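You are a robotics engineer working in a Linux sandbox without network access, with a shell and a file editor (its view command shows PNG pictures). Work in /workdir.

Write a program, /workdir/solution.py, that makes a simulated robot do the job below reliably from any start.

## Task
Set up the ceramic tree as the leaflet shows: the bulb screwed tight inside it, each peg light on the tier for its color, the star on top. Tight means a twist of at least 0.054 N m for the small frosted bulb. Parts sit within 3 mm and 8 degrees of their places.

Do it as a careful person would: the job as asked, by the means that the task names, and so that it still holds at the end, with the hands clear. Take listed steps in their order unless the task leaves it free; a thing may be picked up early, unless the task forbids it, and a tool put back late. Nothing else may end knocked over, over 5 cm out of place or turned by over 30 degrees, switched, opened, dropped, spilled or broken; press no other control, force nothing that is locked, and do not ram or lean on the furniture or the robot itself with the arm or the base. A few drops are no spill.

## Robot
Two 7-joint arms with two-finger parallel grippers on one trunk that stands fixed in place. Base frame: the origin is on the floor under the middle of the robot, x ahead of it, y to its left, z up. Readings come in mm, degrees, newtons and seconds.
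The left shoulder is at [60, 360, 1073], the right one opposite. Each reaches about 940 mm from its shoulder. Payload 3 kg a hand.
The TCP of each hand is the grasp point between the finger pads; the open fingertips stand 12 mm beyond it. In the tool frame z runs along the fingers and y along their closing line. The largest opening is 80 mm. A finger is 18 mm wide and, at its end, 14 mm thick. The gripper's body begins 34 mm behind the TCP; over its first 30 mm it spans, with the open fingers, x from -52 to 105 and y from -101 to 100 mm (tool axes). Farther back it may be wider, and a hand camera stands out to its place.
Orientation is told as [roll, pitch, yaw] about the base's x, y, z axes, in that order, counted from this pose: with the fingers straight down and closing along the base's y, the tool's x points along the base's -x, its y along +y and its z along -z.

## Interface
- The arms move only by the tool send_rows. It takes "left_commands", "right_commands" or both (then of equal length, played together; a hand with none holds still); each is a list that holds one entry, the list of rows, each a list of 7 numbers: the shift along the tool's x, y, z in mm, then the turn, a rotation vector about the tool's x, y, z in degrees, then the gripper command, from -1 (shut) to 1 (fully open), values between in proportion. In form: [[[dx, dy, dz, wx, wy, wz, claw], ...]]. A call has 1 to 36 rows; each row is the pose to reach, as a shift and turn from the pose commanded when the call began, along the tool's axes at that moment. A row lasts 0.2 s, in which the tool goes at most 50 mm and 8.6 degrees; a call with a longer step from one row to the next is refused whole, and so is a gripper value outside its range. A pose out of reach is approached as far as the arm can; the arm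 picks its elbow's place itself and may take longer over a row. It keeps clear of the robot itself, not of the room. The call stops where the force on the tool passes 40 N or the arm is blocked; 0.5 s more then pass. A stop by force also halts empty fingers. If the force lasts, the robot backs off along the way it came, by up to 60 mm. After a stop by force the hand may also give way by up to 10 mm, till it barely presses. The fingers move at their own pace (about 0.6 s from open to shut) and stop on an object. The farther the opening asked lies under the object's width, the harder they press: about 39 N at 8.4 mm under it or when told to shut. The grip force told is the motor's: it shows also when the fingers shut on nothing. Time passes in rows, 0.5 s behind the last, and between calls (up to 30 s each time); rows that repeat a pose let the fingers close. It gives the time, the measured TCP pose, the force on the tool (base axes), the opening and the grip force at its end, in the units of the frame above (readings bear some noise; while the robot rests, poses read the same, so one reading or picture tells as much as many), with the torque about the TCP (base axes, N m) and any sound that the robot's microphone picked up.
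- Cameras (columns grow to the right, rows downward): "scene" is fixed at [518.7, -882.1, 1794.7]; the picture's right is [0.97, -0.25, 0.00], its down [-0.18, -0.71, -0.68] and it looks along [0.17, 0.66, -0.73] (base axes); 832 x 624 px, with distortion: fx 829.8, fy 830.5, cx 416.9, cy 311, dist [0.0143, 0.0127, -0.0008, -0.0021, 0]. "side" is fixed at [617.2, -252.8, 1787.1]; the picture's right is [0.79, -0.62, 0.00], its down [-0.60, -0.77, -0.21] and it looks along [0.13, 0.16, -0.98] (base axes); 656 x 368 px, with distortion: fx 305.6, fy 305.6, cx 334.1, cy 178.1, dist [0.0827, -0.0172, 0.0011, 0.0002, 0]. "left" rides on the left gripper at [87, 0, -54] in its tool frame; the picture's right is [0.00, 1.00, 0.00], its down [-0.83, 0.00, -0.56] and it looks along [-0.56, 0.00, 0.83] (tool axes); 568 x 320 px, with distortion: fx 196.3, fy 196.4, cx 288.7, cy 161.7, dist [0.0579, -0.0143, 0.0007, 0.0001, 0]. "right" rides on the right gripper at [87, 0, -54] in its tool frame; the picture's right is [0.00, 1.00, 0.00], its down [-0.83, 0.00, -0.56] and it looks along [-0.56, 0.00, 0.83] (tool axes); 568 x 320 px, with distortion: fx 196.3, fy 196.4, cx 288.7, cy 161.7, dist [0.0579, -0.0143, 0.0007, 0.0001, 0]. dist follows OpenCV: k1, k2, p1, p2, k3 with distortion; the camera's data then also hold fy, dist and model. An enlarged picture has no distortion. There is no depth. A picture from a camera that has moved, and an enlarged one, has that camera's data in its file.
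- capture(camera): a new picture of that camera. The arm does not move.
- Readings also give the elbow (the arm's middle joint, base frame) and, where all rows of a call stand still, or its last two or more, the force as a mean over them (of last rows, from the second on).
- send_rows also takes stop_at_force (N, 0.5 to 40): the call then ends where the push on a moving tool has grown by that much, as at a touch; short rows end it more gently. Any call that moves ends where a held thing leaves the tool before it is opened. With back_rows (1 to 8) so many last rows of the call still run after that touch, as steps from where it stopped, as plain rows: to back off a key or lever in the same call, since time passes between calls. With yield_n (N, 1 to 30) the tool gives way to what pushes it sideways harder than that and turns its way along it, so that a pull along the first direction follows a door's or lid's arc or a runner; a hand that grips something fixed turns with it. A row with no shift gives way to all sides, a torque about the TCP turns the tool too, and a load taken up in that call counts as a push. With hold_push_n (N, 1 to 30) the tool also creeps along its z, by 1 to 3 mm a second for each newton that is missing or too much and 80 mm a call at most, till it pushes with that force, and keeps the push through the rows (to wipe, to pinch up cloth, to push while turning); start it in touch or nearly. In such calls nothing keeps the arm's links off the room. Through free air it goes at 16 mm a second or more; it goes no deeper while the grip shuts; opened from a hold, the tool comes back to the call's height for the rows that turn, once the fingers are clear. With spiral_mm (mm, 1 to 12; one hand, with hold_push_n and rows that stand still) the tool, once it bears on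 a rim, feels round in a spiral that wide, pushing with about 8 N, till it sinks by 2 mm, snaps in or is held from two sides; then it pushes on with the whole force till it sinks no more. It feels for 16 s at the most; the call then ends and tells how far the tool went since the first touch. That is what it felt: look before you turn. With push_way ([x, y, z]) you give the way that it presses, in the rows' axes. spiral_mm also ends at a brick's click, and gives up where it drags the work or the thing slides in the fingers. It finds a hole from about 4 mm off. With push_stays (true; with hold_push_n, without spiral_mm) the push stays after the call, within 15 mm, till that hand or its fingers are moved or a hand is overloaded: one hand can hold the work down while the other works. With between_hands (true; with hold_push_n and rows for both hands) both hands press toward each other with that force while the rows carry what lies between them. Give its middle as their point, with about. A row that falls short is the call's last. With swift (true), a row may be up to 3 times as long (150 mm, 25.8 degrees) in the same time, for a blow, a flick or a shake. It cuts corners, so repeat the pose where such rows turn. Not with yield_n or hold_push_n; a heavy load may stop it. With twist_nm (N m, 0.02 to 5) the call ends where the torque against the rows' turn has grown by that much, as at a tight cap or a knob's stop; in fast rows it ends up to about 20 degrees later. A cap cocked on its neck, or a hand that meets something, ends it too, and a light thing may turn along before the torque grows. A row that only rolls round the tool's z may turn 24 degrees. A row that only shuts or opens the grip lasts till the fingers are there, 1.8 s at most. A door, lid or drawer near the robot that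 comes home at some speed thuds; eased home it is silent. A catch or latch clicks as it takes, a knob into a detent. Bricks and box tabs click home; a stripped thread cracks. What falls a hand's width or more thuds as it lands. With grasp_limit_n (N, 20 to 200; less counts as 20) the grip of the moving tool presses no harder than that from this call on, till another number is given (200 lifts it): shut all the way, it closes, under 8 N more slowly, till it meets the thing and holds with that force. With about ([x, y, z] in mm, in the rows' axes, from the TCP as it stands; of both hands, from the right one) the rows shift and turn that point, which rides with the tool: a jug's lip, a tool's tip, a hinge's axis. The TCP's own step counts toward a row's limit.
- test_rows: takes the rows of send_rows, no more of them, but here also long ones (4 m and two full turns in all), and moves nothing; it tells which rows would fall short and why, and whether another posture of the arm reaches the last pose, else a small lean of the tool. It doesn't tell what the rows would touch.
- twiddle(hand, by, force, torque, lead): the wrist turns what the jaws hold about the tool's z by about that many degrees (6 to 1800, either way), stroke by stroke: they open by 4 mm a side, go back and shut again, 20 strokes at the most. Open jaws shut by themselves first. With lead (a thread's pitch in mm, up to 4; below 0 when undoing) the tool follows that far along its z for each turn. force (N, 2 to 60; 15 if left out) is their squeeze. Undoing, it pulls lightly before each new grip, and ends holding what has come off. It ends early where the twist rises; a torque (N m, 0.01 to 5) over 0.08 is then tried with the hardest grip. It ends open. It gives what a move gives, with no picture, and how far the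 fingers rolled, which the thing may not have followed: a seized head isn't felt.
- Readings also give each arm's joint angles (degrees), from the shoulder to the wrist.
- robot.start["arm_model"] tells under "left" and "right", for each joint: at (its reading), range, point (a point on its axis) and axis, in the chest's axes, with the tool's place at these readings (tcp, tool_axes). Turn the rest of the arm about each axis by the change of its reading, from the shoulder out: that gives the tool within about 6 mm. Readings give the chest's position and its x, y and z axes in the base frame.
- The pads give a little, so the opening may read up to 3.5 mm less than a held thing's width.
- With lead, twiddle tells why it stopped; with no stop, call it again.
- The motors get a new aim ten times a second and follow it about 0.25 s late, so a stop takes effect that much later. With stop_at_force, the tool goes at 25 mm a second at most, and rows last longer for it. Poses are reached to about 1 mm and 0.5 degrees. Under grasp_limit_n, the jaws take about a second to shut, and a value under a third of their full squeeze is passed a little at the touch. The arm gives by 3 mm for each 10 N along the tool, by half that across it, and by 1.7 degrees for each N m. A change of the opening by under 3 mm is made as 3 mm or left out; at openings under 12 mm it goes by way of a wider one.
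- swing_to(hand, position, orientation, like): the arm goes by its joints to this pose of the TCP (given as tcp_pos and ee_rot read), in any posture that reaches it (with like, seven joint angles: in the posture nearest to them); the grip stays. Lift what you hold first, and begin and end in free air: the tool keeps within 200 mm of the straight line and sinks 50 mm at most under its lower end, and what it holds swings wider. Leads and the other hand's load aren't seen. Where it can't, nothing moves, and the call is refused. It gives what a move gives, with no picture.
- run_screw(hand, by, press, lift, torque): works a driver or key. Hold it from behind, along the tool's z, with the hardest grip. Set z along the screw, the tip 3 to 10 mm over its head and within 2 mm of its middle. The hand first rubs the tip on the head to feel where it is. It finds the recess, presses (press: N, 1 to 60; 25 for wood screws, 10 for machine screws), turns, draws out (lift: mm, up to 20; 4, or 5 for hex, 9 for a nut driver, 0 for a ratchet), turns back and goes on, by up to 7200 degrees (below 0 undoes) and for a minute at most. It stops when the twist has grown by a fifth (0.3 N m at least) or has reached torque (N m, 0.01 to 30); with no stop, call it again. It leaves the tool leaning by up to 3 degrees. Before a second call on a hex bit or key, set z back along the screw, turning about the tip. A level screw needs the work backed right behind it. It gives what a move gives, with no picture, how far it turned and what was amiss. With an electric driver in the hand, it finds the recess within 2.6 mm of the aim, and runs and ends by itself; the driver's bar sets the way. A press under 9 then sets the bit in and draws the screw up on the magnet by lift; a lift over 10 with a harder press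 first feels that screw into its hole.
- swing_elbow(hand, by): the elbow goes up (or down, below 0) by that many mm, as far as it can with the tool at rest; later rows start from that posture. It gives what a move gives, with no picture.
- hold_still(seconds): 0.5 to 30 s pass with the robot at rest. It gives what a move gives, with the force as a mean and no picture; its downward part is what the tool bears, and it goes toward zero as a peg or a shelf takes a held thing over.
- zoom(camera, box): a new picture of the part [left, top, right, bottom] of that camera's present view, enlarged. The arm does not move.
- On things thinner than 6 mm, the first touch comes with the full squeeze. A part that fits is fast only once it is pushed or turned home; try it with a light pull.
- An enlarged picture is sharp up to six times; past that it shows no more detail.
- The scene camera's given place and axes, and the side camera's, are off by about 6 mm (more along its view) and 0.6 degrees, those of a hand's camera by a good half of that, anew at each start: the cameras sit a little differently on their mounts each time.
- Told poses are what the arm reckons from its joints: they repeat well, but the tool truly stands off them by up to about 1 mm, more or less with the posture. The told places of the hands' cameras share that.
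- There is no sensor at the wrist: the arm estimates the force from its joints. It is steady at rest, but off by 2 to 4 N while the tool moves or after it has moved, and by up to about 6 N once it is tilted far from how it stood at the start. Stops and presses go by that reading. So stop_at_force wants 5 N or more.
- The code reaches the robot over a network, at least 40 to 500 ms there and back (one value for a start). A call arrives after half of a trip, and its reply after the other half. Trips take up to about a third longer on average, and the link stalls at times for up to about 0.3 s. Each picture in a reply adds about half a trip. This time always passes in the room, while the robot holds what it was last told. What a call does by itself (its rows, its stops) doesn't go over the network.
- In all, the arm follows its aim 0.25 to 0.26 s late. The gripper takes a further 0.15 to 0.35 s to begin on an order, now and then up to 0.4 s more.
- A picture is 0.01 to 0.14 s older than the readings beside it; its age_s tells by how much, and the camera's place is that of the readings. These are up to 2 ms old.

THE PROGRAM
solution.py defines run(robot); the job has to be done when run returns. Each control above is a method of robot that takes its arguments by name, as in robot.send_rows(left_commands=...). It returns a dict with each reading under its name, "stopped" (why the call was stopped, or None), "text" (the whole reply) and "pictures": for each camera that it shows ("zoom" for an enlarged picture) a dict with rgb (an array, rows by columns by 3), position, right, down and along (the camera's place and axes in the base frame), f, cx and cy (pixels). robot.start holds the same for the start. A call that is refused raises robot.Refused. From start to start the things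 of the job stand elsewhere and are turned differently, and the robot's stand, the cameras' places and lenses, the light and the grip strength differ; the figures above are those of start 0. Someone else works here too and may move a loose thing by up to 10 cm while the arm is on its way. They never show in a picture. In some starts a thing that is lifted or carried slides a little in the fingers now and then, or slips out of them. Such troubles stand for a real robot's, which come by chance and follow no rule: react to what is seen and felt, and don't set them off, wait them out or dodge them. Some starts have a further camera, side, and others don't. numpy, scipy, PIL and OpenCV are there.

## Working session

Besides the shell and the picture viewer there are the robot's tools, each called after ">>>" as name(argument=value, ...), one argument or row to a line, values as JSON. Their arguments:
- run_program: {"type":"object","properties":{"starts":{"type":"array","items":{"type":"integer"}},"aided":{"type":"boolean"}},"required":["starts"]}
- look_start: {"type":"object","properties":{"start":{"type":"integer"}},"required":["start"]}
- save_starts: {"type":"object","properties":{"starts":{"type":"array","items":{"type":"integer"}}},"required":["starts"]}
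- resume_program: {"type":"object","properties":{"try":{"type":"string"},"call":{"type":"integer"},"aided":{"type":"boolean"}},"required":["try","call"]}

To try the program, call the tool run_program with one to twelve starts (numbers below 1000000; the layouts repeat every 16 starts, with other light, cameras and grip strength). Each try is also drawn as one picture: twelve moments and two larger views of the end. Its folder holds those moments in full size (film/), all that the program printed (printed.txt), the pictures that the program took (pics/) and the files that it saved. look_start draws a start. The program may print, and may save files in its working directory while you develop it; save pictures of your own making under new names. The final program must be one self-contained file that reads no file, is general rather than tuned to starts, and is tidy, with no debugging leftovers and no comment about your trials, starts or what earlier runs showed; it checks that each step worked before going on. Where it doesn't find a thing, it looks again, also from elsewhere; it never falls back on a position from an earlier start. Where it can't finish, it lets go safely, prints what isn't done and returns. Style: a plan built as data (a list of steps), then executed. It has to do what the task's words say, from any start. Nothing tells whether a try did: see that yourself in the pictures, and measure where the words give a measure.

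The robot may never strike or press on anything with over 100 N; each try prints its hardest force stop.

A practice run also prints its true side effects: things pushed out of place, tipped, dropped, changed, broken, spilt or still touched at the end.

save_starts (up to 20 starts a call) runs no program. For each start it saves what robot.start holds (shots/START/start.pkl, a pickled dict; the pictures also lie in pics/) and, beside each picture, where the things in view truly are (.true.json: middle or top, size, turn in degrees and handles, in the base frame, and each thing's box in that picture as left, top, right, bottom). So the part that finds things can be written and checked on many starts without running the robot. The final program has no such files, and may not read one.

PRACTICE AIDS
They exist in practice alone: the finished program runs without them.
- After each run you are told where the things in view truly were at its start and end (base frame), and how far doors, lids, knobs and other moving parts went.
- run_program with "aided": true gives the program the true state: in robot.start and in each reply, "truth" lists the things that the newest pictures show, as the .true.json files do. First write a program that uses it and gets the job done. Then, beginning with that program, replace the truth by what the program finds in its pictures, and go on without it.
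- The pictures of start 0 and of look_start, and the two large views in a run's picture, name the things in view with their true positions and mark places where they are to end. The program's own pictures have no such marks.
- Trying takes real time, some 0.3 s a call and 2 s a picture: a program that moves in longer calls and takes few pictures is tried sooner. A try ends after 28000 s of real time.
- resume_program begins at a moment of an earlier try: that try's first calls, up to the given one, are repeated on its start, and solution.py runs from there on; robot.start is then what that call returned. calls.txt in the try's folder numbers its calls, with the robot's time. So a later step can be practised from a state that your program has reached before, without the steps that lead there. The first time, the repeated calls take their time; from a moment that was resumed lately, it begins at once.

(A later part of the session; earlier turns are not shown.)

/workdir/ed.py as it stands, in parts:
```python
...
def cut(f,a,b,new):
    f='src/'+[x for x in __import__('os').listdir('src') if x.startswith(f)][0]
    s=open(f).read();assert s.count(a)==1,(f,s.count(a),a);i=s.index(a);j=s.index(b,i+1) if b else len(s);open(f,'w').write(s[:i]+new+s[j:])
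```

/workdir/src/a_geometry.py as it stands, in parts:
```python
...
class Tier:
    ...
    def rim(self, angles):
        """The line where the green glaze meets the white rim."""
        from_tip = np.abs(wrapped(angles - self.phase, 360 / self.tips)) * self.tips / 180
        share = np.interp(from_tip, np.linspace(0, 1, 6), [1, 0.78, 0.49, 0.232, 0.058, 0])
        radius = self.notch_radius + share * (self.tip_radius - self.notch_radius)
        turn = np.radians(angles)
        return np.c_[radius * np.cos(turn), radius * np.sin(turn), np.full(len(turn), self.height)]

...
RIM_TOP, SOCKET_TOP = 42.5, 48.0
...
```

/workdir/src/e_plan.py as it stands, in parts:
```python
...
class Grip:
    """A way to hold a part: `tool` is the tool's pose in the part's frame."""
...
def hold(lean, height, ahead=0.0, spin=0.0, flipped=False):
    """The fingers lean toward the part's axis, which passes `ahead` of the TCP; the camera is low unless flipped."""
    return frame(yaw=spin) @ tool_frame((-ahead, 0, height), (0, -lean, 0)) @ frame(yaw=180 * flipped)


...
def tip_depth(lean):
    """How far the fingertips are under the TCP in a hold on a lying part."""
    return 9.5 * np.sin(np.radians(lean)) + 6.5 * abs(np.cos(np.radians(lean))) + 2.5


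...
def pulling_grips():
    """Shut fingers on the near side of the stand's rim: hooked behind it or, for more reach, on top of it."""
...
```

```bash
cd /workdir; cat src/g_job.py
```

```text
# ------------------------------------------------------------------------------------------------ the job

# Where the left hand takes its overviews, as (x, y, z, pitch, yaw) from under its shoulder; the right one mirrors them.
# Each further round is gone through only if the rounds before it did not show all parts.
OVERVIEWS = [
    [(540, -30, 27, 0, 0), (540, -250, 27, 0, 0), (670, -160, 7, 12, 0)],
    [(640, 80, 27, 0, -50), (660, -300, 17, -12, -35), (480, -140, 27, 8, 0)],
]
PATIENCE = 70       # how many acts may pass with no part gained; one that ends in trouble counts as five
TROUBLES = (Trouble, ValueError, IndexError, cv2.error)     # the last three come of pictures that show nothing usable


class Job:
    def __init__(self, robot):
        self.hands = [Hand(robot, name) for name in ("left", "right")]
        self.scene = Scene(self.hands)
        self.site = self.tree_origin = None
        self.calibrated = self.surveyed = self.tight = self.inspected = False

    # .......................................................................................... getting about

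    def travel(self, hand, tool):
        load = load_balls(hand.load.kind, hand.grasp) if hand.load else None
        if self.scene.ground is None:
            stops = [tool]
        else:
            stops = self.scene.space(hand.load).route(hand, hand.grip, hand.tool, tool, load)
        if stops is None:
            raise Trouble("there is no free way")
        hand.way_out = []
        hand.move(*stops, speed=HANDLING[hand.load.kind].speed if hand.load else 45)

    def go_home(self, hand):
        if not hand.at_home():
            self.travel(hand, hand.home)
            hand.ease_posture()

    def make_way_for(self, hand):
        for other in self.hands:
            if other is not hand:
                self.go_home(other)

    # .......................................................................................... seeing

    def calibrate(self):
        """Raises both hands over everything and finds how their cameras sit."""
        for hand in self.hands:
            hand.opening = 50
            hand.move(shifted(hand.tool, max(hand.home[2, 3] - hand.tool[2, 3], 0) * UP), hand.home)
            hand.ease_posture()
        for hand in self.hands:
            for tool in self.overviews(hand, OVERVIEWS[0] + OVERVIEWS[1]):
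                hand.move(tool)
                if hand.calibrate():
                    break
            self.go_home(hand)
        self.calibrated = True

    @staticmethod
    def overviews(hand, places):
        return [tool_frame(hand.shoulder + [x, y * hand.side, z], (0, pitch, yaw * hand.side))
                for x, y, z, pitch, yaw in places]

    def survey(self):
        """Finds all parts anew, and looks from more places while one is missing; a bulb may not show on the stand."""
        views = []
        for places in OVERVIEWS:
            for hand in self.hands:
                self.make_way_for(hand)
                for tool in self.overviews(hand, places):
                    self.travel(hand, tool)
                    views.append(hand.zoom(WIDE_WINDOW))
            if self.identify(views):
                break
        if self.scene.ground is None:
            raise Trouble("the stand and the tree are not in sight")
        if not any(part.kind == "bulb" for part in self.scene.parts):
            self.scene.parts.append(Part("bulb", self.scene.seats("bulb")[1][0]))
        self.surveyed = True

    def identify(self, views):
        """Brings the scene up to date with the overviews, and tells whether they show all parts."""
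        scene = self.scene
        heights = np.arange(600, 900, 3) if scene.ground is None else scene.ground.height + np.arange(-3, 13, 3)
        stand = search_stand(views, heights)
        if stand is None and scene.ground is None:
            return False
        table = stand.pose[2, 3] if scene.ground is None else scene.ground.height
        tree = search_tree(views, table + np.array([0, BOARD_LOW, TREE_SEAT]), [stand] if stand else [])
        if tree is None:
            return False
        self.renew(stand, tree, table)
        for kind, count in COUNTS.items():
            missing = count - sum(part.kind == kind for part in scene.parts)
            scene.parts += search(kind, missing, views, scene.parts, table, (-6, 230 if scene.ground else 28))
        if scene.ground is None:
            lows = [part.lowest() for part in scene.parts if abs(part.lowest() - table) < 7]
            scene.ground = Ground(views, scene.parts, (table + np.median(lows)) / 2)
        scene.ground.update(views, scene.parts)
        scene.level(scene.ground.height)
        return len(scene.parts) == 2 + sum(COUNTS.values())

    def renew(self, stand, tree, table):
        """Takes over new poses of the stand and the tree, with all that is set into them, and forgets the rest."""
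        scene = self.scene
        scene.parts = [part for part in scene.parts if part.base or part.kind not in COUNTS] or [stand, tree]
        old_stand, old_tree = scene.one("stand"), scene.one("tree")
        if scene.riders(old_tree) and abs(wrapped(yaw_of(tree.pose) - yaw_of(old_tree.pose))) > 90:
            tree.pose = tree.pose @ frame(yaw=180)
        old_tree.base = old_stand if abs(tree.pose[2, 3] - table - TREE_SEAT) < 4.5 else None
        if old_tree.base:
            offset = (place_of(tree.pose) - place_of(old_stand.pose)) * [1, 1, 0]
            scene.set_pose(old_stand, shifted(old_stand.pose, offset))
        elif stand:
            scene.set_pose(old_stand, stand.pose)
        scene.set_pose(old_tree, tree.pose)

    def locate(self, part, views, reach, play=2.0):
        """Corrects a part's pose from close views, and searches round it if they don't show it there."""
        parts, table = self.scene.parts, self.scene.ground.height
        pose, agreed = fit_resting(views, part, parts, table, play, reach)
        if agreed < 0.65 and (part.base is None or part.kind in BIG_PARTS):
            found = search_near(views, part, parts, table)
            other, more = fit_resting(views, part, parts, table, 2.0, 3.0, found) if found else (pose, 0)
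            if more > max(agreed + 0.15, 0.78 * (part.kind in BIG_PARTS)):
                pose, agreed = other, more
        if agreed < 0.5:
            raise Trouble(f"the {part.kind} part is not where it was")
        self.scene.set_pose(part, pose)

    def check_load(self, hand, view):
        """Corrects how the held part lies in the fingers, if the picture tells that clearly."""
        part = Part(hand.load.kind, view.tool @ hand.grasp)
        pose, agreed = fit_part([view], part, held_guesses(part, view.tool), self.scene.riders(hand.load), held=True)
        if agreed > 0.5:
            hand.grasp = inv(view.tool) @ pose

    @staticmethod
    def look_at(hand, part, margin):
        pose = hand.tool @ hand.grasp if part is hand.load else part.pose
        return hand.look(carry(pose, part.shape.balls[:, :3]), margin)

    @staticmethod
    def look_at_seat(hand, seat):
        """A picture of the held part and of what lies round its seat."""
        held = Part(hand.load.kind, hand.tool @ hand.grasp)
        return hand.look(np.vstack([carry(seat, ring(*HANDLING[held.kind].sight, 6)), *held.hulls()]), 6)

    def look_down_on(self, hand, seat):
        """A wide picture of what lies round a seat; a low camera, which sees the rims edge on, is swung up for it."""
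        start, load = hand.tool, load_balls(hand.load.kind, hand.grasp)
        lack = elevation(axis_of(start @ hand.mount)) + 30
        tools = np.array([start @ frame(pitch=lack * share) for share in (0.33, 0.67, 1)])
        costs = self.scene.space(hand.load).cost(hand, hand.grip, tools, [(0, 0)], load)
        free = tools[np.maximum.accumulate(costs) < 2]
        swings = lack > 10 and len(free) and hand.can_follow(free)
        if swings:
            hand.move(free[-1], speed=20)
        view = hand.look(carry(seat, ring(*HANDLING[hand.load.kind].sight, 6)), 30)
        if swings:
            hand.move(start, speed=20)
        return view

    def look_round(self, part):
        """Close views of a small part from two sides."""
        views = []
        for hand, tool in self.scene.vantages(part):
            self.make_way_for(hand)
            self.travel(hand, tool)
            views.append(self.look_at(hand, part, 20))
        return views

    def unexamined(self):
        return [part for part in self.scene.loose(*COUNTS)
                if not part.examined and (not part.upright or self.scene.seat_near(part) is not None)]

    def examine(self):
        """Finds out just how a loose part lies, or whether it is in its seat after all."""
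        scene, part = self.scene, self.unexamined()[0]
        views, seat = self.look_round(part), scene.seat_near(part)
        with scene.supposing([] if seat is None else [(part, seat)]):
            seated = seat is not None and (not views or self.sits_well(views, part))
        if seated:
            part.pose, part.base = seat, scene.seats(part.kind)[0]
        elif views:
            self.locate(part, views, 5.0, 3.0)
            part.pose = shifted(part.pose, max(scene.ground.height - part.lowest(), 0) * UP)
        part.examined = True

    def peek(self, hand, part, tools):
        """Corrects a part's pose from the first of these tool poses at which there is room."""
        costs = self.scene.space().cost(hand, hand.grip, np.array(tools), [(0, 0)])
        self.travel(hand, tools[np.argmax(costs < costs.min() + 0.3)])
        self.locate(part, [self.look_at(hand, part, 8)], 5.0)

    # .......................................................................................... handling

    def reach_for(self, move):
        """Brings the open fingers round a part, looking twice on the way; gives up if the part is not as planned."""
        hand, part, planned, views = move.hand, move.part, move.take, []
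        mark = part.base if part.kind == "bulb" and part.base else part
        hand.grip, hand.opening = move.grip, move.grip.opening
        self.travel(hand, backed(planned, LOOKS[0]))
        for back, reach, speed in ((LOOKS[1], 5.0, 25), (0, 2.5, 8 if part.upright else 2)):
            views.append(self.look_at(hand, mark, 8))
            self.locate(mark, views, reach)
            if max(apart(move.take, planned)) > 8:
                return False
            hand.move(backed(move.take, back), speed=speed, exact=not back)
        return True

    def pick(self, move):
        """Shuts the fingers on the part that they stand round, and lifts it."""
        hand, part, grip, scene = move.hand, move.part, move.grip, self.scene
        hand.set_fingers(0, grasp_limit_n=HANDLING[part.kind].force)
        if not grip.width - 3.5 < hand.width < grip.width + 3 + abs(grip.skew) / 8:
            raise Trouble(f"the fingers missed the {part.kind} part")
        if abs(part.lowest() - scene.ground.height) < 4.4 and part.upright:
            scene.level(0.7 * scene.ground.height + 0.3 * part.lowest())
        hand.load, hand.source = part, (hand.tool, part.pose, lift_of(move))
        hand.grasp = inv(hand.tool) @ part.pose if grip.direct else inv(move.spin @ grip.tool)
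        hand.move(backed(hand.tool, rise=lift_of(move)), speed=10)
        part.past += (part.middle,)
        if part.base is not move.base:
            part.base = None

    def bring_over(self, hand, goal, hover):
        """Carries the held part to where its goal is in sight."""
        self.travel(hand, first_aim(goal @ inv(hand.grasp), hand.load.kind, hover))

    def hold_over(self, hand, goal, height, speed, lead_in=False, exact=False):
        """Brings the held part to this height above its goal."""
        over = backed(goal @ inv(hand.grasp), rise=height)
        if self.scene.space(hand.load).arm_gaps(hand, hand.grip, over[None])[0] < -3:
            raise Trouble(f"there is no room to set the {hand.load.kind} part down as it is held")
        way = [backed(over, *stop) for stop in LEAD_IN[::2] if lead_in and hand.load.kind not in BIG_PARTS]
        hand.move(*way[:1], over, speed=speed, exact=exact)
        if lead_in:
            hand.way_out = [over, *way]

    def set_down(self, hand, goal, hover):
        """Sets the held part on the table, or the tree on its stand."""
        self.bring_over(hand, goal, hover)
        if hand.load.kind in BIG_PARTS:
            self.check_load(hand, self.look_at(hand, hand.load, 8))
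        self.hold_over(hand, goal, hover, 20, lead_in=True, exact=True)
        self.hold_over(hand, goal, -0.3, 6 if hover > 20 else 3)
        if hand.miss(goal @ inv(hand.grasp)) > 4:
            raise Trouble(f"the {hand.load.kind} part did not go all the way down")
        self.let_go(hand, goal)

    def insert(self, hand, base, seat):
        """Aims the held part at its hole by sight, feels its way in, and lets it go; `seat` is in the base's frame."""
        hover, probe, drop = HANDLING[hand.load.kind].heights
        for nudge in (0, -1.8, 1.8, -3.5, 3.5):
            self.bring_over(hand, base.pose @ seat, hover)
            self.check_load(hand, self.look_at(hand, hand.load, 8))
            overview = self.look_down_on(hand, base.pose @ seat)
            self.locate(base, [overview], 4.0, 1.5)
            self.hold_over(hand, base.pose @ seat, hover, 20, lead_in=True)
            view = self.look_at_seat(hand, base.pose @ seat)
            self.check_load(hand, view)
            self.locate(base, [overview, view], 2.5, 1.0)
            goal = shifted(base.pose @ seat, nudge * unit((place_of(hand.tool) - view.eye) * [1, 1, 0]))
            self.hold_over(hand, goal, hover, 10, exact=True)
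            self.hold_over(hand, goal, probe, 3)
            if self.height_over(hand, base, seat) < probe + 2.7:
                self.hold_over(hand, goal, drop, 3)
                if hand.miss(goal @ inv(hand.grasp)) < drop + 3.8:
                    self.let_go(hand, base.pose @ seat)
                    return
            self.hold_over(hand, goal, hover, 5)
            hand.move(*hand.way_out, speed=20)
        raise Trouble(f"the {hand.load.kind} part does not go into its hole")

    def height_over(self, hand, base, seat):
        """How far the held part is above its seat, though it may have slid, and a peg may have tipped the tree."""
        view = self.look_at_seat(hand, base.pose @ seat)
        held, base_pose = Part(hand.load.kind, view.tool @ hand.grasp), base.pose
        pose, _ = fit_part([view], held, held_guesses(held, view.tool)[:1], held=True, sunk=True)
        if held.kind in PEG_COLOURS:
            base_pose, _ = fit_part([view], base, [Guess(base.pose, (1.5, 1.5, 1.5, 3, 3, 1), 4.0)], self.scene.parts)
        return (inv(base_pose @ seat) @ pose)[2, 3]

    def let_go(self, hand, pose):
        self.scene.set_pose(hand.load, pose)
        hand.load.examined, hand.load, hand.way_out = False, None, []
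< truncated 33 characters >p.opening)
        hand.move(backed(hand.tool, RETREAT), speed=20)

    def sits_well(self, views, part):
        """Whether the pictures show a part in its seat; the bulb may have been screwed in deeper."""
        lean = 0.6 if part.kind in BIG_PARTS else 3
        guesses = [Guess(shifted(part.pose, -sink * UP), (1, 1, 2, lean, lean, 2), 3.0)
                   for sink in ((0, 4, 8) if part.kind == "bulb" else (0,))]
        pose, agreed = fit_part(views, part, guesses, self.scene.parts, sunk=True)
        shift = Part(part.kind, pose).middle - part.middle
        return agreed > 0.5 and norm(shift[:2]) < 5.5 and shift[2] < 3.2 and tilt_of(inv(part.pose) @ pose) < 9

    def confirm(self, part):
        """Takes a closer look at a part that does not seem to be in its seat."""
        views = [] if part.kind in BIG_PARTS else self.look_round(part)
        if not (views and self.sits_well(views, part)):
            part.base = None
            raise Trouble(f"the {part.kind} part is not in its seat")

    def choose(self, moves):
        """The first of the moves that has a free way and that the arm can follow."""
        for move in moves[:8]:
            self.make_way_for(move.hand)
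            way = self.scene.way(move)
            if way and move.hand.can_follow(way):
                return move
        return None

    def transfer(self, moves):
        """Carries out the best of the moves, and tells whether there was one."""
        move = self.choose(moves)
        if move is None:
            return False
        hand, part = move.hand, move.part
        seat = inv(self.scene.footing(move.base)) @ move.goal @ inv(move.spin)
        if part.kind == "tree" and part.base is None:
            self.peek(hand, move.base, [backed(move.give, rise=rise) for rise in range(-100, 61, 40)])
        with hand.minding(move.take):
            if not self.reach_for(move):
                return True
            self.pick(move)
        with hand.minding(move.give):
            self.place(move, seat)
        return True

    def place(self, move, seat):
        """Sets the held part down at a pose that is given in its footing's frame, and sees how it rests."""
        hand, part, base = move.hand, move.part, move.base
        goal = self.scene.footing(base) @ seat
        if base and part.kind != "tree":
            self.insert(hand, base, seat)
        else:
            self.set_down(hand, frame(place_of(part.pose), yaw=yaw_of(goal)) if part.base else goal, move.hover)
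        part.base = base
        if part.upright:
            view = self.look_at(hand, part, 12 if base else 20)
            if base and not self.sits_well([view], part):
                self.confirm(part)
            if base is None or part.kind == "tree":
                self.locate(part, [view], 3.0)

    def park(self, part, avoid=(), limit=np.inf):
        return self.transfer([move for move in self.scene.parking_moves(part, self.site, avoid) if move.cost < limit])

    def unblock(self, part, places, possible, limit=np.inf):
        """Parks a small part that keeps something from being possible, and tells whether it did."""
        if possible():
            return False
        small = [other for other in self.scene.loose("bulb", *PEG_COLOURS) if other is not part]
        small.sort(key=lambda other: min(norm(other.middle - place) for place in places))
        for count in range(1, min(len(small), 6) + 1):
            with self.scene.supposing(without=small[:count]):
                if not possible():
                    continue
            return any(self.park(other, places, limit) for other in reversed(small[:count]))
        return False

    def draw(self, moves):
        """Rolls or pulls a part along under the shut fingers, and tells whether there was a way to."""
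        move = self.choose(moves)
        if move is None:
            return False
        hand, part, stroke = move.hand, move.part, place_of(move.give) - place_of(move.take)
        with hand.minding(move.take):
            if self.reach_for(move):
                poses = [shifted(hand.aim, share * stroke) for share in np.linspace(-0.25, 1, 16).clip(0)]
                hand.send(poses, hold_push_n=6, push_way=(-hand.aim[2, :3]).tolist())
                part.examined = False
                self.scene.set_pose(part, shifted(part.pose, stroke if part.upright else stroke / 2))
                hand.move(backed(hand.tool, rise=8), backed(hand.tool, LOOKS[0]), speed=10)
                self.locate(part, [self.look_at(hand, part, 30)], 5.0, 3.0)
        return True

    def recover(self):
        """Puts down what is held, frees the hands and has the table surveyed again."""
        self.surveyed = self.inspected = False
        for hand in self.hands:
            if hand.load and hand.width > 3:
                with suppress(*TROUBLES):
                    self.put_back(hand)
            hand.load = None
            if not hand.at_home():
                with suppress(Trouble):
                    hand.set_fingers(max(hand.opening, hand.grip.opening))
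                    if hand.tool[2, 3] < hand.home[2, 3] - 60:
                        hand.move(backed(hand.tool, 35), speed=15)

    def put_back(self, hand):
        """Sets the held part down gently at a free spot, or else where it came from."""
        places, (_, _, rise) = self.scene.resting_places(hand), hand.source
        with suppress(Trouble):
            hand.move(*hand.way_out or [hand.tool], speed=6)
        for tool in places:
            with suppress(Trouble):
                if hand.miss(backed(tool, rise=rise)) > 25:
                    self.travel(hand, backed(tool, rise=rise))
                hand.move(backed(tool, rise=rise), speed=6)
                hand.feel_to(tool)
                return

    # .......................................................................................... the steps

    def at_site(self):
        stand = self.scene.one("stand")
        if self.scene.riders(stand):
            self.site = place_of(stand.pose).copy()
        return self.site is not None and norm((self.site - place_of(stand.pose))[:2]) < 15

    def mounted(self, kind):
        return sum(part.kind == kind and part.base is not None for part in self.scene.parts) == COUNTS.get(kind, 1)

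    def bring_stand(self):
        """Clears a site within reach of both arms and sets the stand there."""
        scene, stand = self.scene, self.scene.one("stand")
        if self.site is None:
            self.site = scene.choose_site()
            return
        self.site[2] = scene.ground.height
        goals = frame(self.site) @ SPINS
        under = [part for part in scene.loose("bulb", *PEG_COLOURS)
                 if cdist(part.balls()[:, :2], self.site[None, :2]).min() < 80]
        if under:
            self.clear(under)
        elif not (self.free(scene.stranded(self.site)) or self.transfer(scene.moves(stand, goals))
                  or self.draw(scene.pulling_moves())
                  or self.unblock(stand, [stand.middle, self.site],
                                  lambda: scene.moves(stand, goals) or scene.pulling_moves())):
            self.site = None
            raise Trouble("the stand can't be moved")

    def free(self, parts):
        """Parks one of these parts, or else one that is in their way, and tells whether it did; roomy ways go first."""
        def unblock(part, limit):
            return self.unblock(part, [part.middle], lambda: self.scene.can_hold(part, limit - 1), limit)

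        return any(any(self.park(part, limit=limit) for part in parts) or any(unblock(part, limit) for part in parts)
                   for limit in (TIGHT + 1, np.inf))

    def clear(self, parts):
        """Gets one of these parts out of a tight place; if there is no other way, the tree is set aside for that."""
        if self.free(parts) or any(self.draw(self.scene.rolling_moves(part)) for part in parts):
            return
        moves = self.scene.unmounting_moves(parts, self.site, self.tree_origin) if self.mounted("tree") else []
        if not self.transfer(moves):
            raise Trouble(f"the {parts[0].kind} part can't be picked up")
        self.free(parts)

    def mount(self, kind):
        """Sets one more part of this kind into its seat, or makes that possible; tight moves come last."""
        scene = self.scene
        base, _ = scene.seats(kind)
        parts = sorted(scene.loose(kind), key=lambda part: norm(part.middle - base.middle))
        if not parts:
            raise Trouble(f"no loose {kind} part is in sight")
        for tight in (False, True):
            if any(self.transfer(scene.seat_moves(part, tight)) for part in parts):
                return
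            turned = scene.best_turn(parts, tight) if base.kind == "tree" else None
            if turned is not None and self.transfer(scene.moves(base, turned[None], base.base)):
                return
        if not any(self.unblock(part, [part.middle, base.middle], lambda: scene.seat_moves(part)) for part in parts):
            self.clear(parts)

    def mount_tree(self):
        self.tree_origin = place_of(self.scene.one("tree").pose)
        if not self.free(self.scene.stranded(self.site)):
            self.mount("tree")

    def screw_bulb(self):
        """Runs the bulb in, then tightens it with a push that keeps the stand from turning along."""
        stand, bulb = self.scene.one("stand"), self.scene.one("bulb")
        moves = self.scene.screw_moves()
        if not moves:
            raise Trouble("there is no room to turn the bulb")
        hand = moves[0].hand
        self.make_way_for(hand)
        with hand.minding(moves[0].take):
            if not self.reach_for(moves[0]):
                return
            start, excess = moves[0].take, bulb.pose[2, 3] - stand.pose[2, 3] - BULB_HOME
            left = min(excess + 1.5, BULB_LOOSE - BULB_HOME) / BULB_LEAD * 360
            for _ in range(3):
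                if left > 100:
                    reply = hand.act("twiddle", hand=hand.name, by=float(left), force=12, lead=BULB_LEAD)
                    left -= abs(reply["fingers rolled"])
                    hand.move(shifted(start, (place_of(hand.tool) - place_of(start)) * UP), exact=True)
            tight = any(self.tighten(hand, backed(start, -excess)) > 1.3 * BULB_TWIST for _ in range(6))
            self.scene.set_pose(bulb, stand.pose @ frame(BULB_HOME * UP))
            hand.move(backed(hand.tool, LOOKS[0]), speed=25)
            self.locate(stand, [self.look_at(hand, stand, 15)], 4.0)
            if self.bulb_excess() > 3 or not tight:
                raise Trouble("the bulb is not tight yet")
        self.tight = True

    def bulb_excess(self):
        """How far the bulb stands out of the socket, as seen from the side."""
        stand, bulb = self.scene.one("stand"), self.scene.one("bulb")
        guesses = [Guess(shifted(bulb.pose, rise * UP), (1.5, 1.5, 2, 0, 0, 0), 3.0) for rise in (0, 4, 8)]
        pose, agreed = fit_part(self.look_round(bulb), bulb, guesses, self.scene.parts, sunk=True)
        if agreed < 0.4:
            bulb.base = None
            raise Trouble("the bulb is not in the socket")
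        bulb.pose = frame([*place_of(stand.pose)[:2], pose[2, 3]])
        return pose[2, 3] - self.scene.ground.height - BULB_HOME

    @staticmethod
    def tighten(hand, start):
        """Turns the bulb on, at most till the lightly shut fingers slip, and gives the twist that they had on it."""
        hand.move(start, exact=True)
        hand.set_fingers(0, grasp_limit_n=22)
        hand.send([hand.aim @ frame(yaw=turn) for turn in range(5, 121, 5)], hold_push_n=7)
        twist = hand.reading("ft_torque")[2]
        hand.set_fingers(SCREW_GRIP.opening)
        return twist - hand.reading("ft_torque")[2]

    def inspect(self):
        """Looks the finished tree over from both sides."""
        scene, views = self.scene, []
        tree = scene.one("tree")
        for hand in self.hands:
            self.make_way_for(hand)
            for x, y, yaw in ((-60, 0, 0), (0, 90, -70)):
                tool = tool_frame(place_of(tree.pose) + [x, y * hand.side, 320], (0, 0, yaw * hand.side))
                if np.isfinite(hand.strain(tool)):
                    self.travel(hand, tool)
                    views.append(hand.look(np.vstack(hulls_of([tree, *scene.riders(tree)])), 10))
        doubtful = []
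        for view in views:
            self.locate(tree, [view], 5.0)
            doubtful.append({part for part in scene.riders(tree) if not self.sits_well([view], part)})
        for part in set.intersection(*doubtful) if doubtful else ():
            self.confirm(part)
        self.inspected = True

    def hands_clear(self):
        return all(hand.at_home() for hand in self.hands)

    def clear_hands(self):
        for hand in self.hands:
            self.go_home(hand)

    def progress(self):
        return self.tight + sum(part.base is not None for part in self.scene.parts)


@dataclass
class Step:
    name: str
    done: callable
    act: callable
    asked: bool = True      # whether the task asks for it, or it only serves the other steps


def plan_for(job):
    """The steps in the leaflet's order.  An act does one piece of its step; the first step not done comes next."""
    def mounting(name, kind):
        return Step(name, lambda: job.mounted(kind), lambda: job.mount(kind))

    return [
        Step("calibrate the hand cameras", lambda: job.calibrated, job.calibrate, False),
        Step("find the parts", lambda: job.surveyed, job.survey, False),
        Step("look closely at the parts that lie", lambda: not job.unexamined(), job.examine, False),
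        Step("set the stand within reach", job.at_site, job.bring_stand, False),
        mounting("set the bulb into the socket", "bulb"),
        Step("screw the bulb tight", lambda: job.tight, job.screw_bulb),
        Step("set the tree on the stand", lambda: job.mounted("tree"), job.mount_tree),
        *[mounting(f"set the {colour} pegs into their tier", colour) for colour in PEG_COLOURS],
        mounting("set the star on top", "star"),
        Step("look the tree over", lambda: job.inspected, job.inspect),
        Step("take the hands away", job.hands_clear, job.clear_hands),
    ]


def run(robot):
    job = Job(robot)
    plan, progress, patience = plan_for(job), 0, PATIENCE
    while patience > 0 and (step := next((step for step in plan if not step.done()), None)):
        try:
            step.act()
            patience -= 1
        except TROUBLES as trouble:
            print(f"Could not {step.name}: {trouble}.")
            patience -= 5
            job.recover()
        if job.progress() > progress:
            progress, patience = job.progress(), PATIENCE
    with suppress(*TROUBLES):
        job.clear_hands()
    left = [step.name for step in plan if step.asked and not step.done()]
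    print(f"Not done: {'; '.join(left)}." if left else "The tree is set up.")
```

```bash
cd /workdir; cat src/e_plan.py; sed -n 1,130p src/a_geometry.py
```

```text
# ------------------------------------------------------------------------------------------------ grips

@dataclass(eq=False)
class Grip:
    """A way to hold a part: `tool` is the tool's pose in the part's frame."""
    tool: np.ndarray
    width: float
    handicap: float = 0.0
    direct: bool = True     # whether the part can go to its seat in this grip
    skew: float = 0.0       # by how much the closing fingers turn a lying part
    air: float = 12.0

    @property
    def opening(self):
        return self.width + self.air + 0.4 * abs(self.skew)

    @property
    def levels(self):
        """Whether a part that lay aslant is set down level from this grip."""
        return not self.direct and abs(self.tool[2, 1]) < 0.5

    @property
    def approach(self):
        return swivelled(self.tool, self.skew)


def hold(lean, height, ahead=0.0, spin=0.0, flipped=False):
    """The fingers lean toward the part's axis, which passes `ahead` of the TCP; the camera is low unless flipped."""
    return frame(yaw=spin) @ tool_frame((-ahead, 0, height), (0, -lean, 0)) @ frame(yaw=180 * flipped)


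def swivelled(tool, turn):
    """A hold on a lying part, turned about the vertical."""
    pivot = tool[2, 3] * UP
    return frame(pivot, roll=turn) @ shifted(tool, -pivot)


def tip_depth(lean):
    """How far the fingertips are under the TCP in a hold on a lying part."""
    return 9.5 * np.sin(np.radians(lean)) + 6.5 * abs(np.cos(np.radians(lean))) + 2.5


def hold_lying(lean, height, radius, flipped=False):
    """A hold in which the fingertips stay just over what the part lies on."""
    return hold(lean, height, tip_depth(lean) + 1 - 0.87 * radius, flipped=flipped)


def standing_grips(width, height, ahead):
    """Grips on a standing round part; those that open less far, or that can only park it, come second."""
    holds = [(hold(lean, height, ahead), handicap, True) for lean, handicap in ((26, 0), (31, 0.2), (20, 0.3))]
    holds += [(hold(lean, height, min(lean, 5), flipped=True), 0.6 + lean / 100, False) for lean in (0, 25, 35, 41, 46)]
    holds.append((hold(47, height - 4.5, 10, flipped=True), 1.9, False))
    return [Grip(tool, width, handicap + extra, direct, air=air)
            for tool, handicap, direct in holds for air, extra in ((12, 0), (7, 0.45))]


def lying_grips(radius, length, necks, leans):
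    """Grips across a lying round part at its (height, width) necks, of which the first is the best, and end to end."""
    grips = [Grip(hold_lying(lean, necks[0][0], radius), necks[0][1], 0.6 + max(lean - 50, 0) / 12) for lean in leans]
    for lean, flipped in itertools.product((40, 50, 70, 90, 110, 130, 140), (False, True)):
        handicap = 1 + abs(lean - 90) / 100
        grips += [Grip(hold_lying(lean, height, radius, flipped), width, handicap + 0.7 * rank + abs(skew) / 15,
                       False, skew, 10) for rank, (height, width) in enumerate(necks) for skew in range(-60, 61, 15)]
        endwise = swivelled(hold_lying(lean, length / 2, radius, flipped), 90)
        grips += [Grip(shifted(endwise, (0, aside, 0)), length, handicap + 0.9 + abs(aside) / 5, False)
                  for aside in ((-5.5, 0, 5.5) if 60 < lean < 120 else (0,))]
    return grips


def flat_star_grips():
    """Grips on the tips of the two level arms of a star that lies on either face."""
    return [Grip(frame(yaw=spin) @ hold_lying(lean, 43.7, 4.3, flipped), 40, 1 + abs(lean - 50) / 100,
                 direct=lean < 61 and not flipped)
            for spin in (90, -90) for lean in (40, 45, 53, 60, 90, 120, 140) for flipped in (False, True)]


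def rolling_grips(shape):
    """Shut fingers that touch the top of a lying round part."""
    return [Grip(hold(lean, shape.middle, tip_depth(lean) + shape.balls[:, 3].max(), flipped=flipped), 0,
                 abs(lean - 90) / 30, False, air=3)
            for lean in (50, 70, 90, 110, 130) for flipped in (False, True)]


def pulling_grips():
    """Shut fingers on the near side of the stand's rim: hooked behind it or, for more reach, on top of it."""
    grips = []
    for lean, flipped in itertools.product((42, 50), (False, True)):
        lead = 9.5 * np.sin(np.radians(lean)) - 6.5 * np.cos(np.radians(lean))
        grips += [Grip(hold(lean, RIM_TOP + tip_depth(90 - lean) - sink, radius + lead, flipped=flipped), 0,
                       handicap, False, air=3) for radius, sink, handicap in ((29, 2.5, 0), (38, 0, 1), (42, 0, 2))]
    return grips


@dataclass
class Handling:
    standing: list  # grips
    lying: list
    force: float
    lift: float     # how far it is raised before it is carried
    heights: tuple  # how far above its seat it is aimed, is checked for having gone in, and is let go
    speed: float
    round: bool = True
    sight: tuple = (25, STEM)   # the radius and the height of a ring round its seat that must be in the picture

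    def grips(self, upright, direct):
        grips = self.standing if upright else self.standing + self.lying
        return sorted((grip for grip in grips if grip.direct or not direct), key=lambda grip: grip.handicap)


PEG_HANDLING = Handling(standing_grips(11.6, 26.7, 7),
                        lying_grips(5.9, 39, [(21, 11.6), (13, 11.6), (29, 11.6)], (45, 53, 60)),
                        20, 46, (14.5, 6, 1.4), 30)
HANDLING = {
    **{colour: PEG_HANDLING for colour in PEG_COLOURS},
    "bulb": Handling(standing_grips(22, 33, 5), lying_grips(11, 53, [(31, 22), (7, 11.4)], (40, 45, 53)),
                     20, 46, (11, 1.5, 0.3), 30, sight=(50, -20)),
    "star": Handling([Grip(hold(lean, 39, 0, spin, flipped), 8, lean / 80 + 0.2 * flipped, air=16)
                      for lean in (0, 15, 25) for spin in (0, 180) for flipped in (False, True)],
                     flat_star_grips(), 20, 40, (15, 5.5, 1.5), 25, False),
    "stand": Handling([Grip(hold(lean, height, flipped=flipped), 22, lean / 100 + 0.1 * flipped + (lean > 40))
                       for lean, height in ((0, 48), (15, 49.5), (22, 50), (30, 50.2), (38, 50.2), (46, 50.2))
                       for flipped in (False, True)], [], 200, 12, (12, 0, 0), 18),
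    "tree": Handling([Grip(hold(0, 197, spin=spin), 18, air=18) for spin in range(0, 360, 30)], [],
                     200, 12, (63, 4, 0), 16, False),
}
SCREW_GRIP = Grip(hold(0, 35), 22, air=14)


def levelling(part):
    """The turn about its middle that brings a round part level if it lies aslant, with its x axis pointing down."""
    slant, middle = 90 - tilt_of(part.pose), part.shape.middle * UP
    return frame(middle, pitch=slant if HANDLING[part.kind].round and abs(slant) < 21 else 0) @ frame(-middle)


def equal_poses(part, levelled):
    """The poses that look like the part's; in the first, a round part's x axis points down."""
    if not HANDLING[part.kind].round:
        return part.pose[None]
    return part.pose @ frame(yaw=bearing(-part.pose[2])) @ (levelling(part) if levelled else np.eye(4)) @ SPINS


# ------------------------------------------------------------------------------------------------ free space

ROOMY = 12.0    # a gap that needs no care


def gripper_boxes(grip):
    """(corner, corner, rounding) of boxes that hold the gripper, with some air, while its fingers move."""
    inner, outer = grip.width / 2, grip.opening / 2
    boxes = [((-9, inner, -6), (9, outer + 15, 12), 2.5), ((-11, inner + 9, -34), (11, outer + 27, -6), 2.0)]
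    boxes += [(np.multiply(low, (1, -1, 1)), np.multiply(high, (1, -1, 1)), edge) for low, high, edge in boxes]
    return boxes + [((-23, -104, -62), (23, 104, -31), 8.0), ((-33, -105, -118), (33, 105, -56), 10.0),
                    ((-56, -16, -94), (-25, 16, -48), 3.0)]


WRIST_BALLS = np.array([(95, 0, -69, 27), (45, 0, -90, 14), (65, 0, -82, 14),
                        (0, 0, -150, 60), (0, 0, -210, 70)], float)


class Space:
    """The room that is left between some parts, the ground and the far end of the work place."""

    def __init__(self, ground, parts):
        self.ground, boards = ground, ground.balls()
        self.balls = np.vstack([boards, *(part.balls() + [0, 0, 0, self.berth(part)] for part in parts)])
        self.index, self.first_part = cKDTree(self.balls[:, :3]), len(boards)

    def berth(self, part):
        """A peg that stands free topples at a touch, and is given more room."""
        return 1.5 * (part.kind in PEG_COLOURS and part.upright and part.lowest() < self.ground.height + 5)

    def room(self, points):
        """The level distance from the points to the nearest thing."""
        return np.min(cdist(points[:, :2], self.balls[:, :2]) - self.balls[:, 3], axis=1)

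    def gaps(self, tools, centres, radii, half=np.zeros(3)):
        """For each tool pose, the narrowest gap round its rounded boxes, which lie along the tool's axes.

        To come close to the table or a board does no harm, so gaps to these count up to 2 mm more.
        """
        count, flat = centres.shape[1], centres.reshape(-1, 3)
        pairs = cKDTree(flat).sparse_distance_matrix(self.index, norm(half) + radii.max() + 9 + ROOMY,
                                                     output_type="ndarray")
        owner, balls = pairs["i"] // count, self.balls[pairs["j"]]
        local = np.einsum("nk,nkj->nj", balls[:, :3] - flat[pairs["i"]], tools[owner, :3, :3])
        near = norm(np.maximum(np.abs(local) - half, 0), axis=1) - radii[pairs["i"] % count] - balls[:, 3]
        extent = (np.abs(tools[:, :3, :3]) @ half)[:, None] + radii[:, None]
        height = centres[..., 2] - extent[..., 2] - self.ground.height
        behind = self.ground.far_end + 0.45 * height - centres[..., 0] - extent[..., 0]
        gaps = np.minimum(height + 2 * height.clip(0, 1), behind).min(1).clip(max=ROOMY)
        np.minimum.at(gaps, owner, near + 2 * near.clip(0, 1) * (pairs["j"] < self.first_part))
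        return gaps

    def ball_gaps(self, tools, balls):
        return self.gaps(tools, carry(tools, balls[:, :3]), balls[:, 3])

    def arm_gaps(self, hand, grip, tools):
        wrist, elbow = hand.joints(tools)
        forearm = wrist[:, None] + unit(elbow - wrist)[:, None] * np.array([0, 70, 140, 210])[:, None]
        wrists = [hand.wrist(tools, swing) for swing in (-35, 0, 35)]
        bulges = np.stack([joint + 82 * axis for joint, axis in wrists], axis=1)
        gaps = [self.gaps(tools, forearm, np.full(4, 75.0)), self.gaps(tools, bulges[:, 1:2], np.full(1, 50.0)),
                self.gaps(tools, bulges[:, ::2], np.full(2, 58.0)).clip(1), self.ball_gaps(tools, WRIST_BALLS)]
        for low, high, edge in gripper_boxes(grip):
            gaps.append(self.gaps(tools, carry(tools, [np.add(low, high) / 2]), np.array([edge]),
                                  np.abs(np.subtract(high, low)) / 2 - edge))
        return np.min(gaps, axis=0)

    def cost(self, hand, grip, tools, stops, load=None):
        """What it costs to pass the stops (back, rise, out) at each of these tool poses; `load` is held at the last."""
        paths = np.stack([backed(tools, *stop) for stop in stops], axis=1)
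        cost = hand.strain(paths).max(1) + hand.wariness(tools)
        cost[(np.abs(tools[:, 2, 1]) > 0.14) | (tools[:, 2, 2] > -0.45)] = np.inf
        live = np.isfinite(cost)
        if live.any():
            gaps = self.arm_gaps(hand, grip, paths[live].reshape(-1, 4, 4)).reshape(-1, len(stops)).min(1)
            if load is not None:
                gaps = np.minimum(gaps, self.ball_gaps(paths[live, -1], load) + 2)
            cost[live] += np.where(gaps > 0.3, (1 - gaps / ROOMY) ** 2 + 2 * np.exp(-gaps.clip(0) / 1.2), np.inf)
        return cost

    def route(self, hand, grip, start, end, load=None):
        """The stops of a short and low way between two tool poses that keeps clear of things; None if there is none."""
        low = min(start[2, 3], end[2, 3])
        for rise, pull in sorted(itertools.product((0, 20, 45, 80, 130, 190, 260, 330), (0, 60, 130, 200)),
                                 key=lambda option: option[0] + 1.5 * option[1]):
            vias = [shifted(tool, max(low + rise - tool[2, 3], 0) * UP
                            + pull * unit((hand.shoulder - place_of(tool)) * [1, 1, 0])) for tool in (start, end)]
            tools = np.vstack([start[None], hand.path([start, *vias, end], 12, 6)])
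            wrong = ~np.isfinite(hand.strain(tools))
            if wrong[np.argmin(wrong):-1].any():
                continue
            gaps = self.arm_gaps(hand, grip, tools)
            if load is not None:
                gaps = np.minimum(gaps, self.ball_gaps(tools, load))
            need = [min(gaps[k], 4) - 1 + 0.15 * norm(place_of(tools) - place_of(tools[k]), axis=1) for k in (0, -1)]
            if np.all(gaps >= np.min(need, axis=0).clip(max=9)):
                return [via for via, tool in zip(vias, (start, end)) if norm(via - tool) > 1] + [end]
        return None
"""Sets up the ceramic tree: bulb into the stand, tree on the stand, peg lights by colour, star on top.

Everything is found with the two hand cameras.  Lengths are in mm, angles in degrees, poses are 4 x 4 matrices.
"""
import itertools
from contextlib import contextmanager, suppress
from dataclasses import dataclass, replace

import cv2
import numpy as np
from numpy.linalg import inv, norm
from scipy import ndimage
from scipy.spatial import cKDTree
from scipy.spatial.distance import cdist
from scipy.spatial.transform import Rotation


# ------------------------------------------------------------------------------------------------ geometry

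UP = np.array([0.0, 0.0, 1.0])
FINGERS_DOWN = np.diag([-1.0, 1.0, -1.0, 1.0])


def frame(position=(0, 0, 0), roll=0.0, pitch=0.0, yaw=0.0):
    pose = np.eye(4)
    pose[:3, :3] = Rotation.from_euler("xyz", [roll, pitch, yaw], degrees=True).as_matrix()
    pose[:3, 3] = position
    return pose


def tool_frame(position, orientation=(0, 0, 0)):
    """The tool pose for a position and an orientation as the robot tells them."""
    return frame(position, *orientation) @ FINGERS_DOWN


def orientation_of(tool):
    return Rotation.from_matrix((tool @ FINGERS_DOWN)[..., :3, :3]).as_euler("xyz", degrees=True)


def place_of(pose):
    return pose[..., :3, 3]


def axis_of(pose):
    return pose[..., :3, 2]


def tilt_of(pose):
    return np.degrees(np.arccos(np.clip(pose[..., 2, 2], -1, 1)))


def yaw_of(pose):
    return bearing(pose[..., :3, 0])


def bearing(vector):
    return np.degrees(np.arctan2(vector[..., 1], vector[..., 0]))


def wrapped(angle, period=360.0):
    return (angle + period / 2) % period - period / 2


def unit(vectors):
    return vectors / np.maximum(norm(vectors, axis=-1, keepdims=True), 1e-9)


def carry(pose, points):
    """Points given in the frame `pose`, told in the frame that `pose` is given in."""
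    return np.asarray(points, float) @ np.swapaxes(pose[..., :3, :3], -1, -2) + (
        place_of(pose) if pose.ndim == 2 else place_of(pose)[..., None, :])


def shifted(pose, offset):
    pose = pose.copy()
    pose[..., :3, 3] += offset
    return pose


def backed(tools, back=0.0, rise=0.0, out=0.0):
    """Tool poses drawn back along the fingers, raised, and drawn out by the level part of a way along the fingers."""
    return shifted(tools, rise * UP - axis_of(tools) * [back + out, back + out, back])


def apart(poses, pose):
    """How far poses are from another one: in mm and in degrees."""
    cosine = (np.sum(poses[..., :3, :3] * pose[:3, :3], axis=(-1, -2)) - 1) / 2
    return norm(place_of(poses) - place_of(pose), axis=-1), np.degrees(np.arccos(np.clip(cosine, -1, 1)))


def blend(pose, other, share):
    """The pose that lies this share of the way to the other one."""
    step = inv(pose) @ other
    step[:3, :3] = Rotation.from_rotvec(share * Rotation.from_matrix(step[:3, :3]).as_rotvec()).as_matrix()
    step[:3, 3] *= share
    return pose @ step


def elevation(vector):
    return np.degrees(np.arcsin(unit(vector)[..., 2]))


def lattice(*spans):
    """All points of a grid; each span is (half width, step)."""
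    return np.array(list(itertools.product(*(np.arange(-half, half + 0.01, step) for half, step in spans))))


SPINS = np.array([frame(yaw=angle) for angle in range(0, 360, 15)])


def ring(radius, height, count, phase=0.0):
    angles = np.radians(phase + np.arange(count) * 360 / count)
    return np.c_[radius * np.cos(angles), radius * np.sin(angles), np.full(count, float(height))]


def lathe(*profile):
    """The points of a round piece with the given (height, radius) profile."""
    return np.vstack([ring(radius, height, 24) for height, radius in profile])


def block(low, high):
    return np.array(list(itertools.product(*zip(low, high))), float)


def balls_at(points, radius):
    points = np.atleast_2d(points)
    return np.c_[points, np.broadcast_to(radius, len(points))]


def ball_ring(radius, height, size):
```

```bash
cd /workdir; cat > /tmp/x.py <<'EOF'
from ed import *
cut('e','def pulling_grips():','@dataclass\nclass Handling','''def pulling_grips():
    """Shut fingers hooked behind the near side of the stand's rim."""
    grips = []
    for lean, flipped in itertools.product((42, 50), (False, True)):
        ahead = 29 + 9.5 * np.sin(np.radians(lean)) - 6.5 * np.cos(np.radians(lean))
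        tool = hold(lean, RIM_TOP + tip_depth(90 - lean) - 2.5, ahead, flipped=flipped)
        grips.append(Grip(tool, 0, 0.5 * flipped, False, air=3))
    return grips


''')
EOF
cat ed.py; PYTHONPATH=. python3 /tmp/x.py; sed -n 80,102p src/e_plan.py; cat t76.py
```

```text
def sub(f,a,b):
    f='src/'+[x for x in __import__('os').listdir('src') if x.startswith(f)][0]
    s=open(f).read();assert s.count(a)==1,(f,s.count(a),a);open(f,'w').write(s.replace(a,b))
def cut(f,a,b,new):
    f='src/'+[x for x in __import__('os').listdir('src') if x.startswith(f)][0]
    s=open(f).read();assert s.count(a)==1,(f,s.count(a),a);i=s.index(a);j=s.index(b,i+1) if b else len(s);open(f,'w').write(s[:i]+new+s[j:])
    """Shut fingers that touch the top of a lying round part."""
    return [Grip(hold(lean, shape.middle, tip_depth(lean) + shape.balls[:, 3].max(), flipped=flipped), 0,
                 abs(lean - 90) / 30, False, air=3)
            for lean in (50, 70, 90, 110, 130) for flipped in (False, True)]


def pulling_grips():
    """Shut fingers hooked behind the near side of the stand's rim."""
    grips = []
    for lean, flipped in itertools.product((42, 50), (False, True)):
        ahead = 29 + 9.5 * np.sin(np.radians(lean)) - 6.5 * np.cos(np.radians(lean))
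        tool = hold(lean, RIM_TOP + tip_depth(90 - lean) - 2.5, ahead, flipped=flipped)
        grips.append(Grip(tool, 0, 0.5 * flipped, False, air=3))
    return grips


@dataclass
class Handling:
    standing: list  # grips
    lying: list
    force: float
    lift: float     # how far it is raised before it is carried
    heights: tuple  # how far above its seat it is aimed, is checked for having gone in, and is let go
from t72 import *
for r in ('033_start4001','033_start4013'):
  j=load(r);s=j.scene;st=s.one('stand');P=st.pose.copy();s.ground.far_end=1100
  for dx in (0,15,25,35,40,45,50):
    st.pose=shifted(P,[dx,0,0]);t=time.time();M=s.pulling_moves()
    print(r,dx,'D %.0f'%min(norm((place_of(st.pose)-h.shoulder)[:2]) for h in j.hands),len(M),'%.1fs'%(time.time()-t),s.can_hold(st))
    for m in M[:2]: print('  ',m.hand.name,place_of(m.take),orientation_of(m.take),place_of(m.give),'%.2f'%m.cost,m.grip.handicap,bool(s.way(m)))
```

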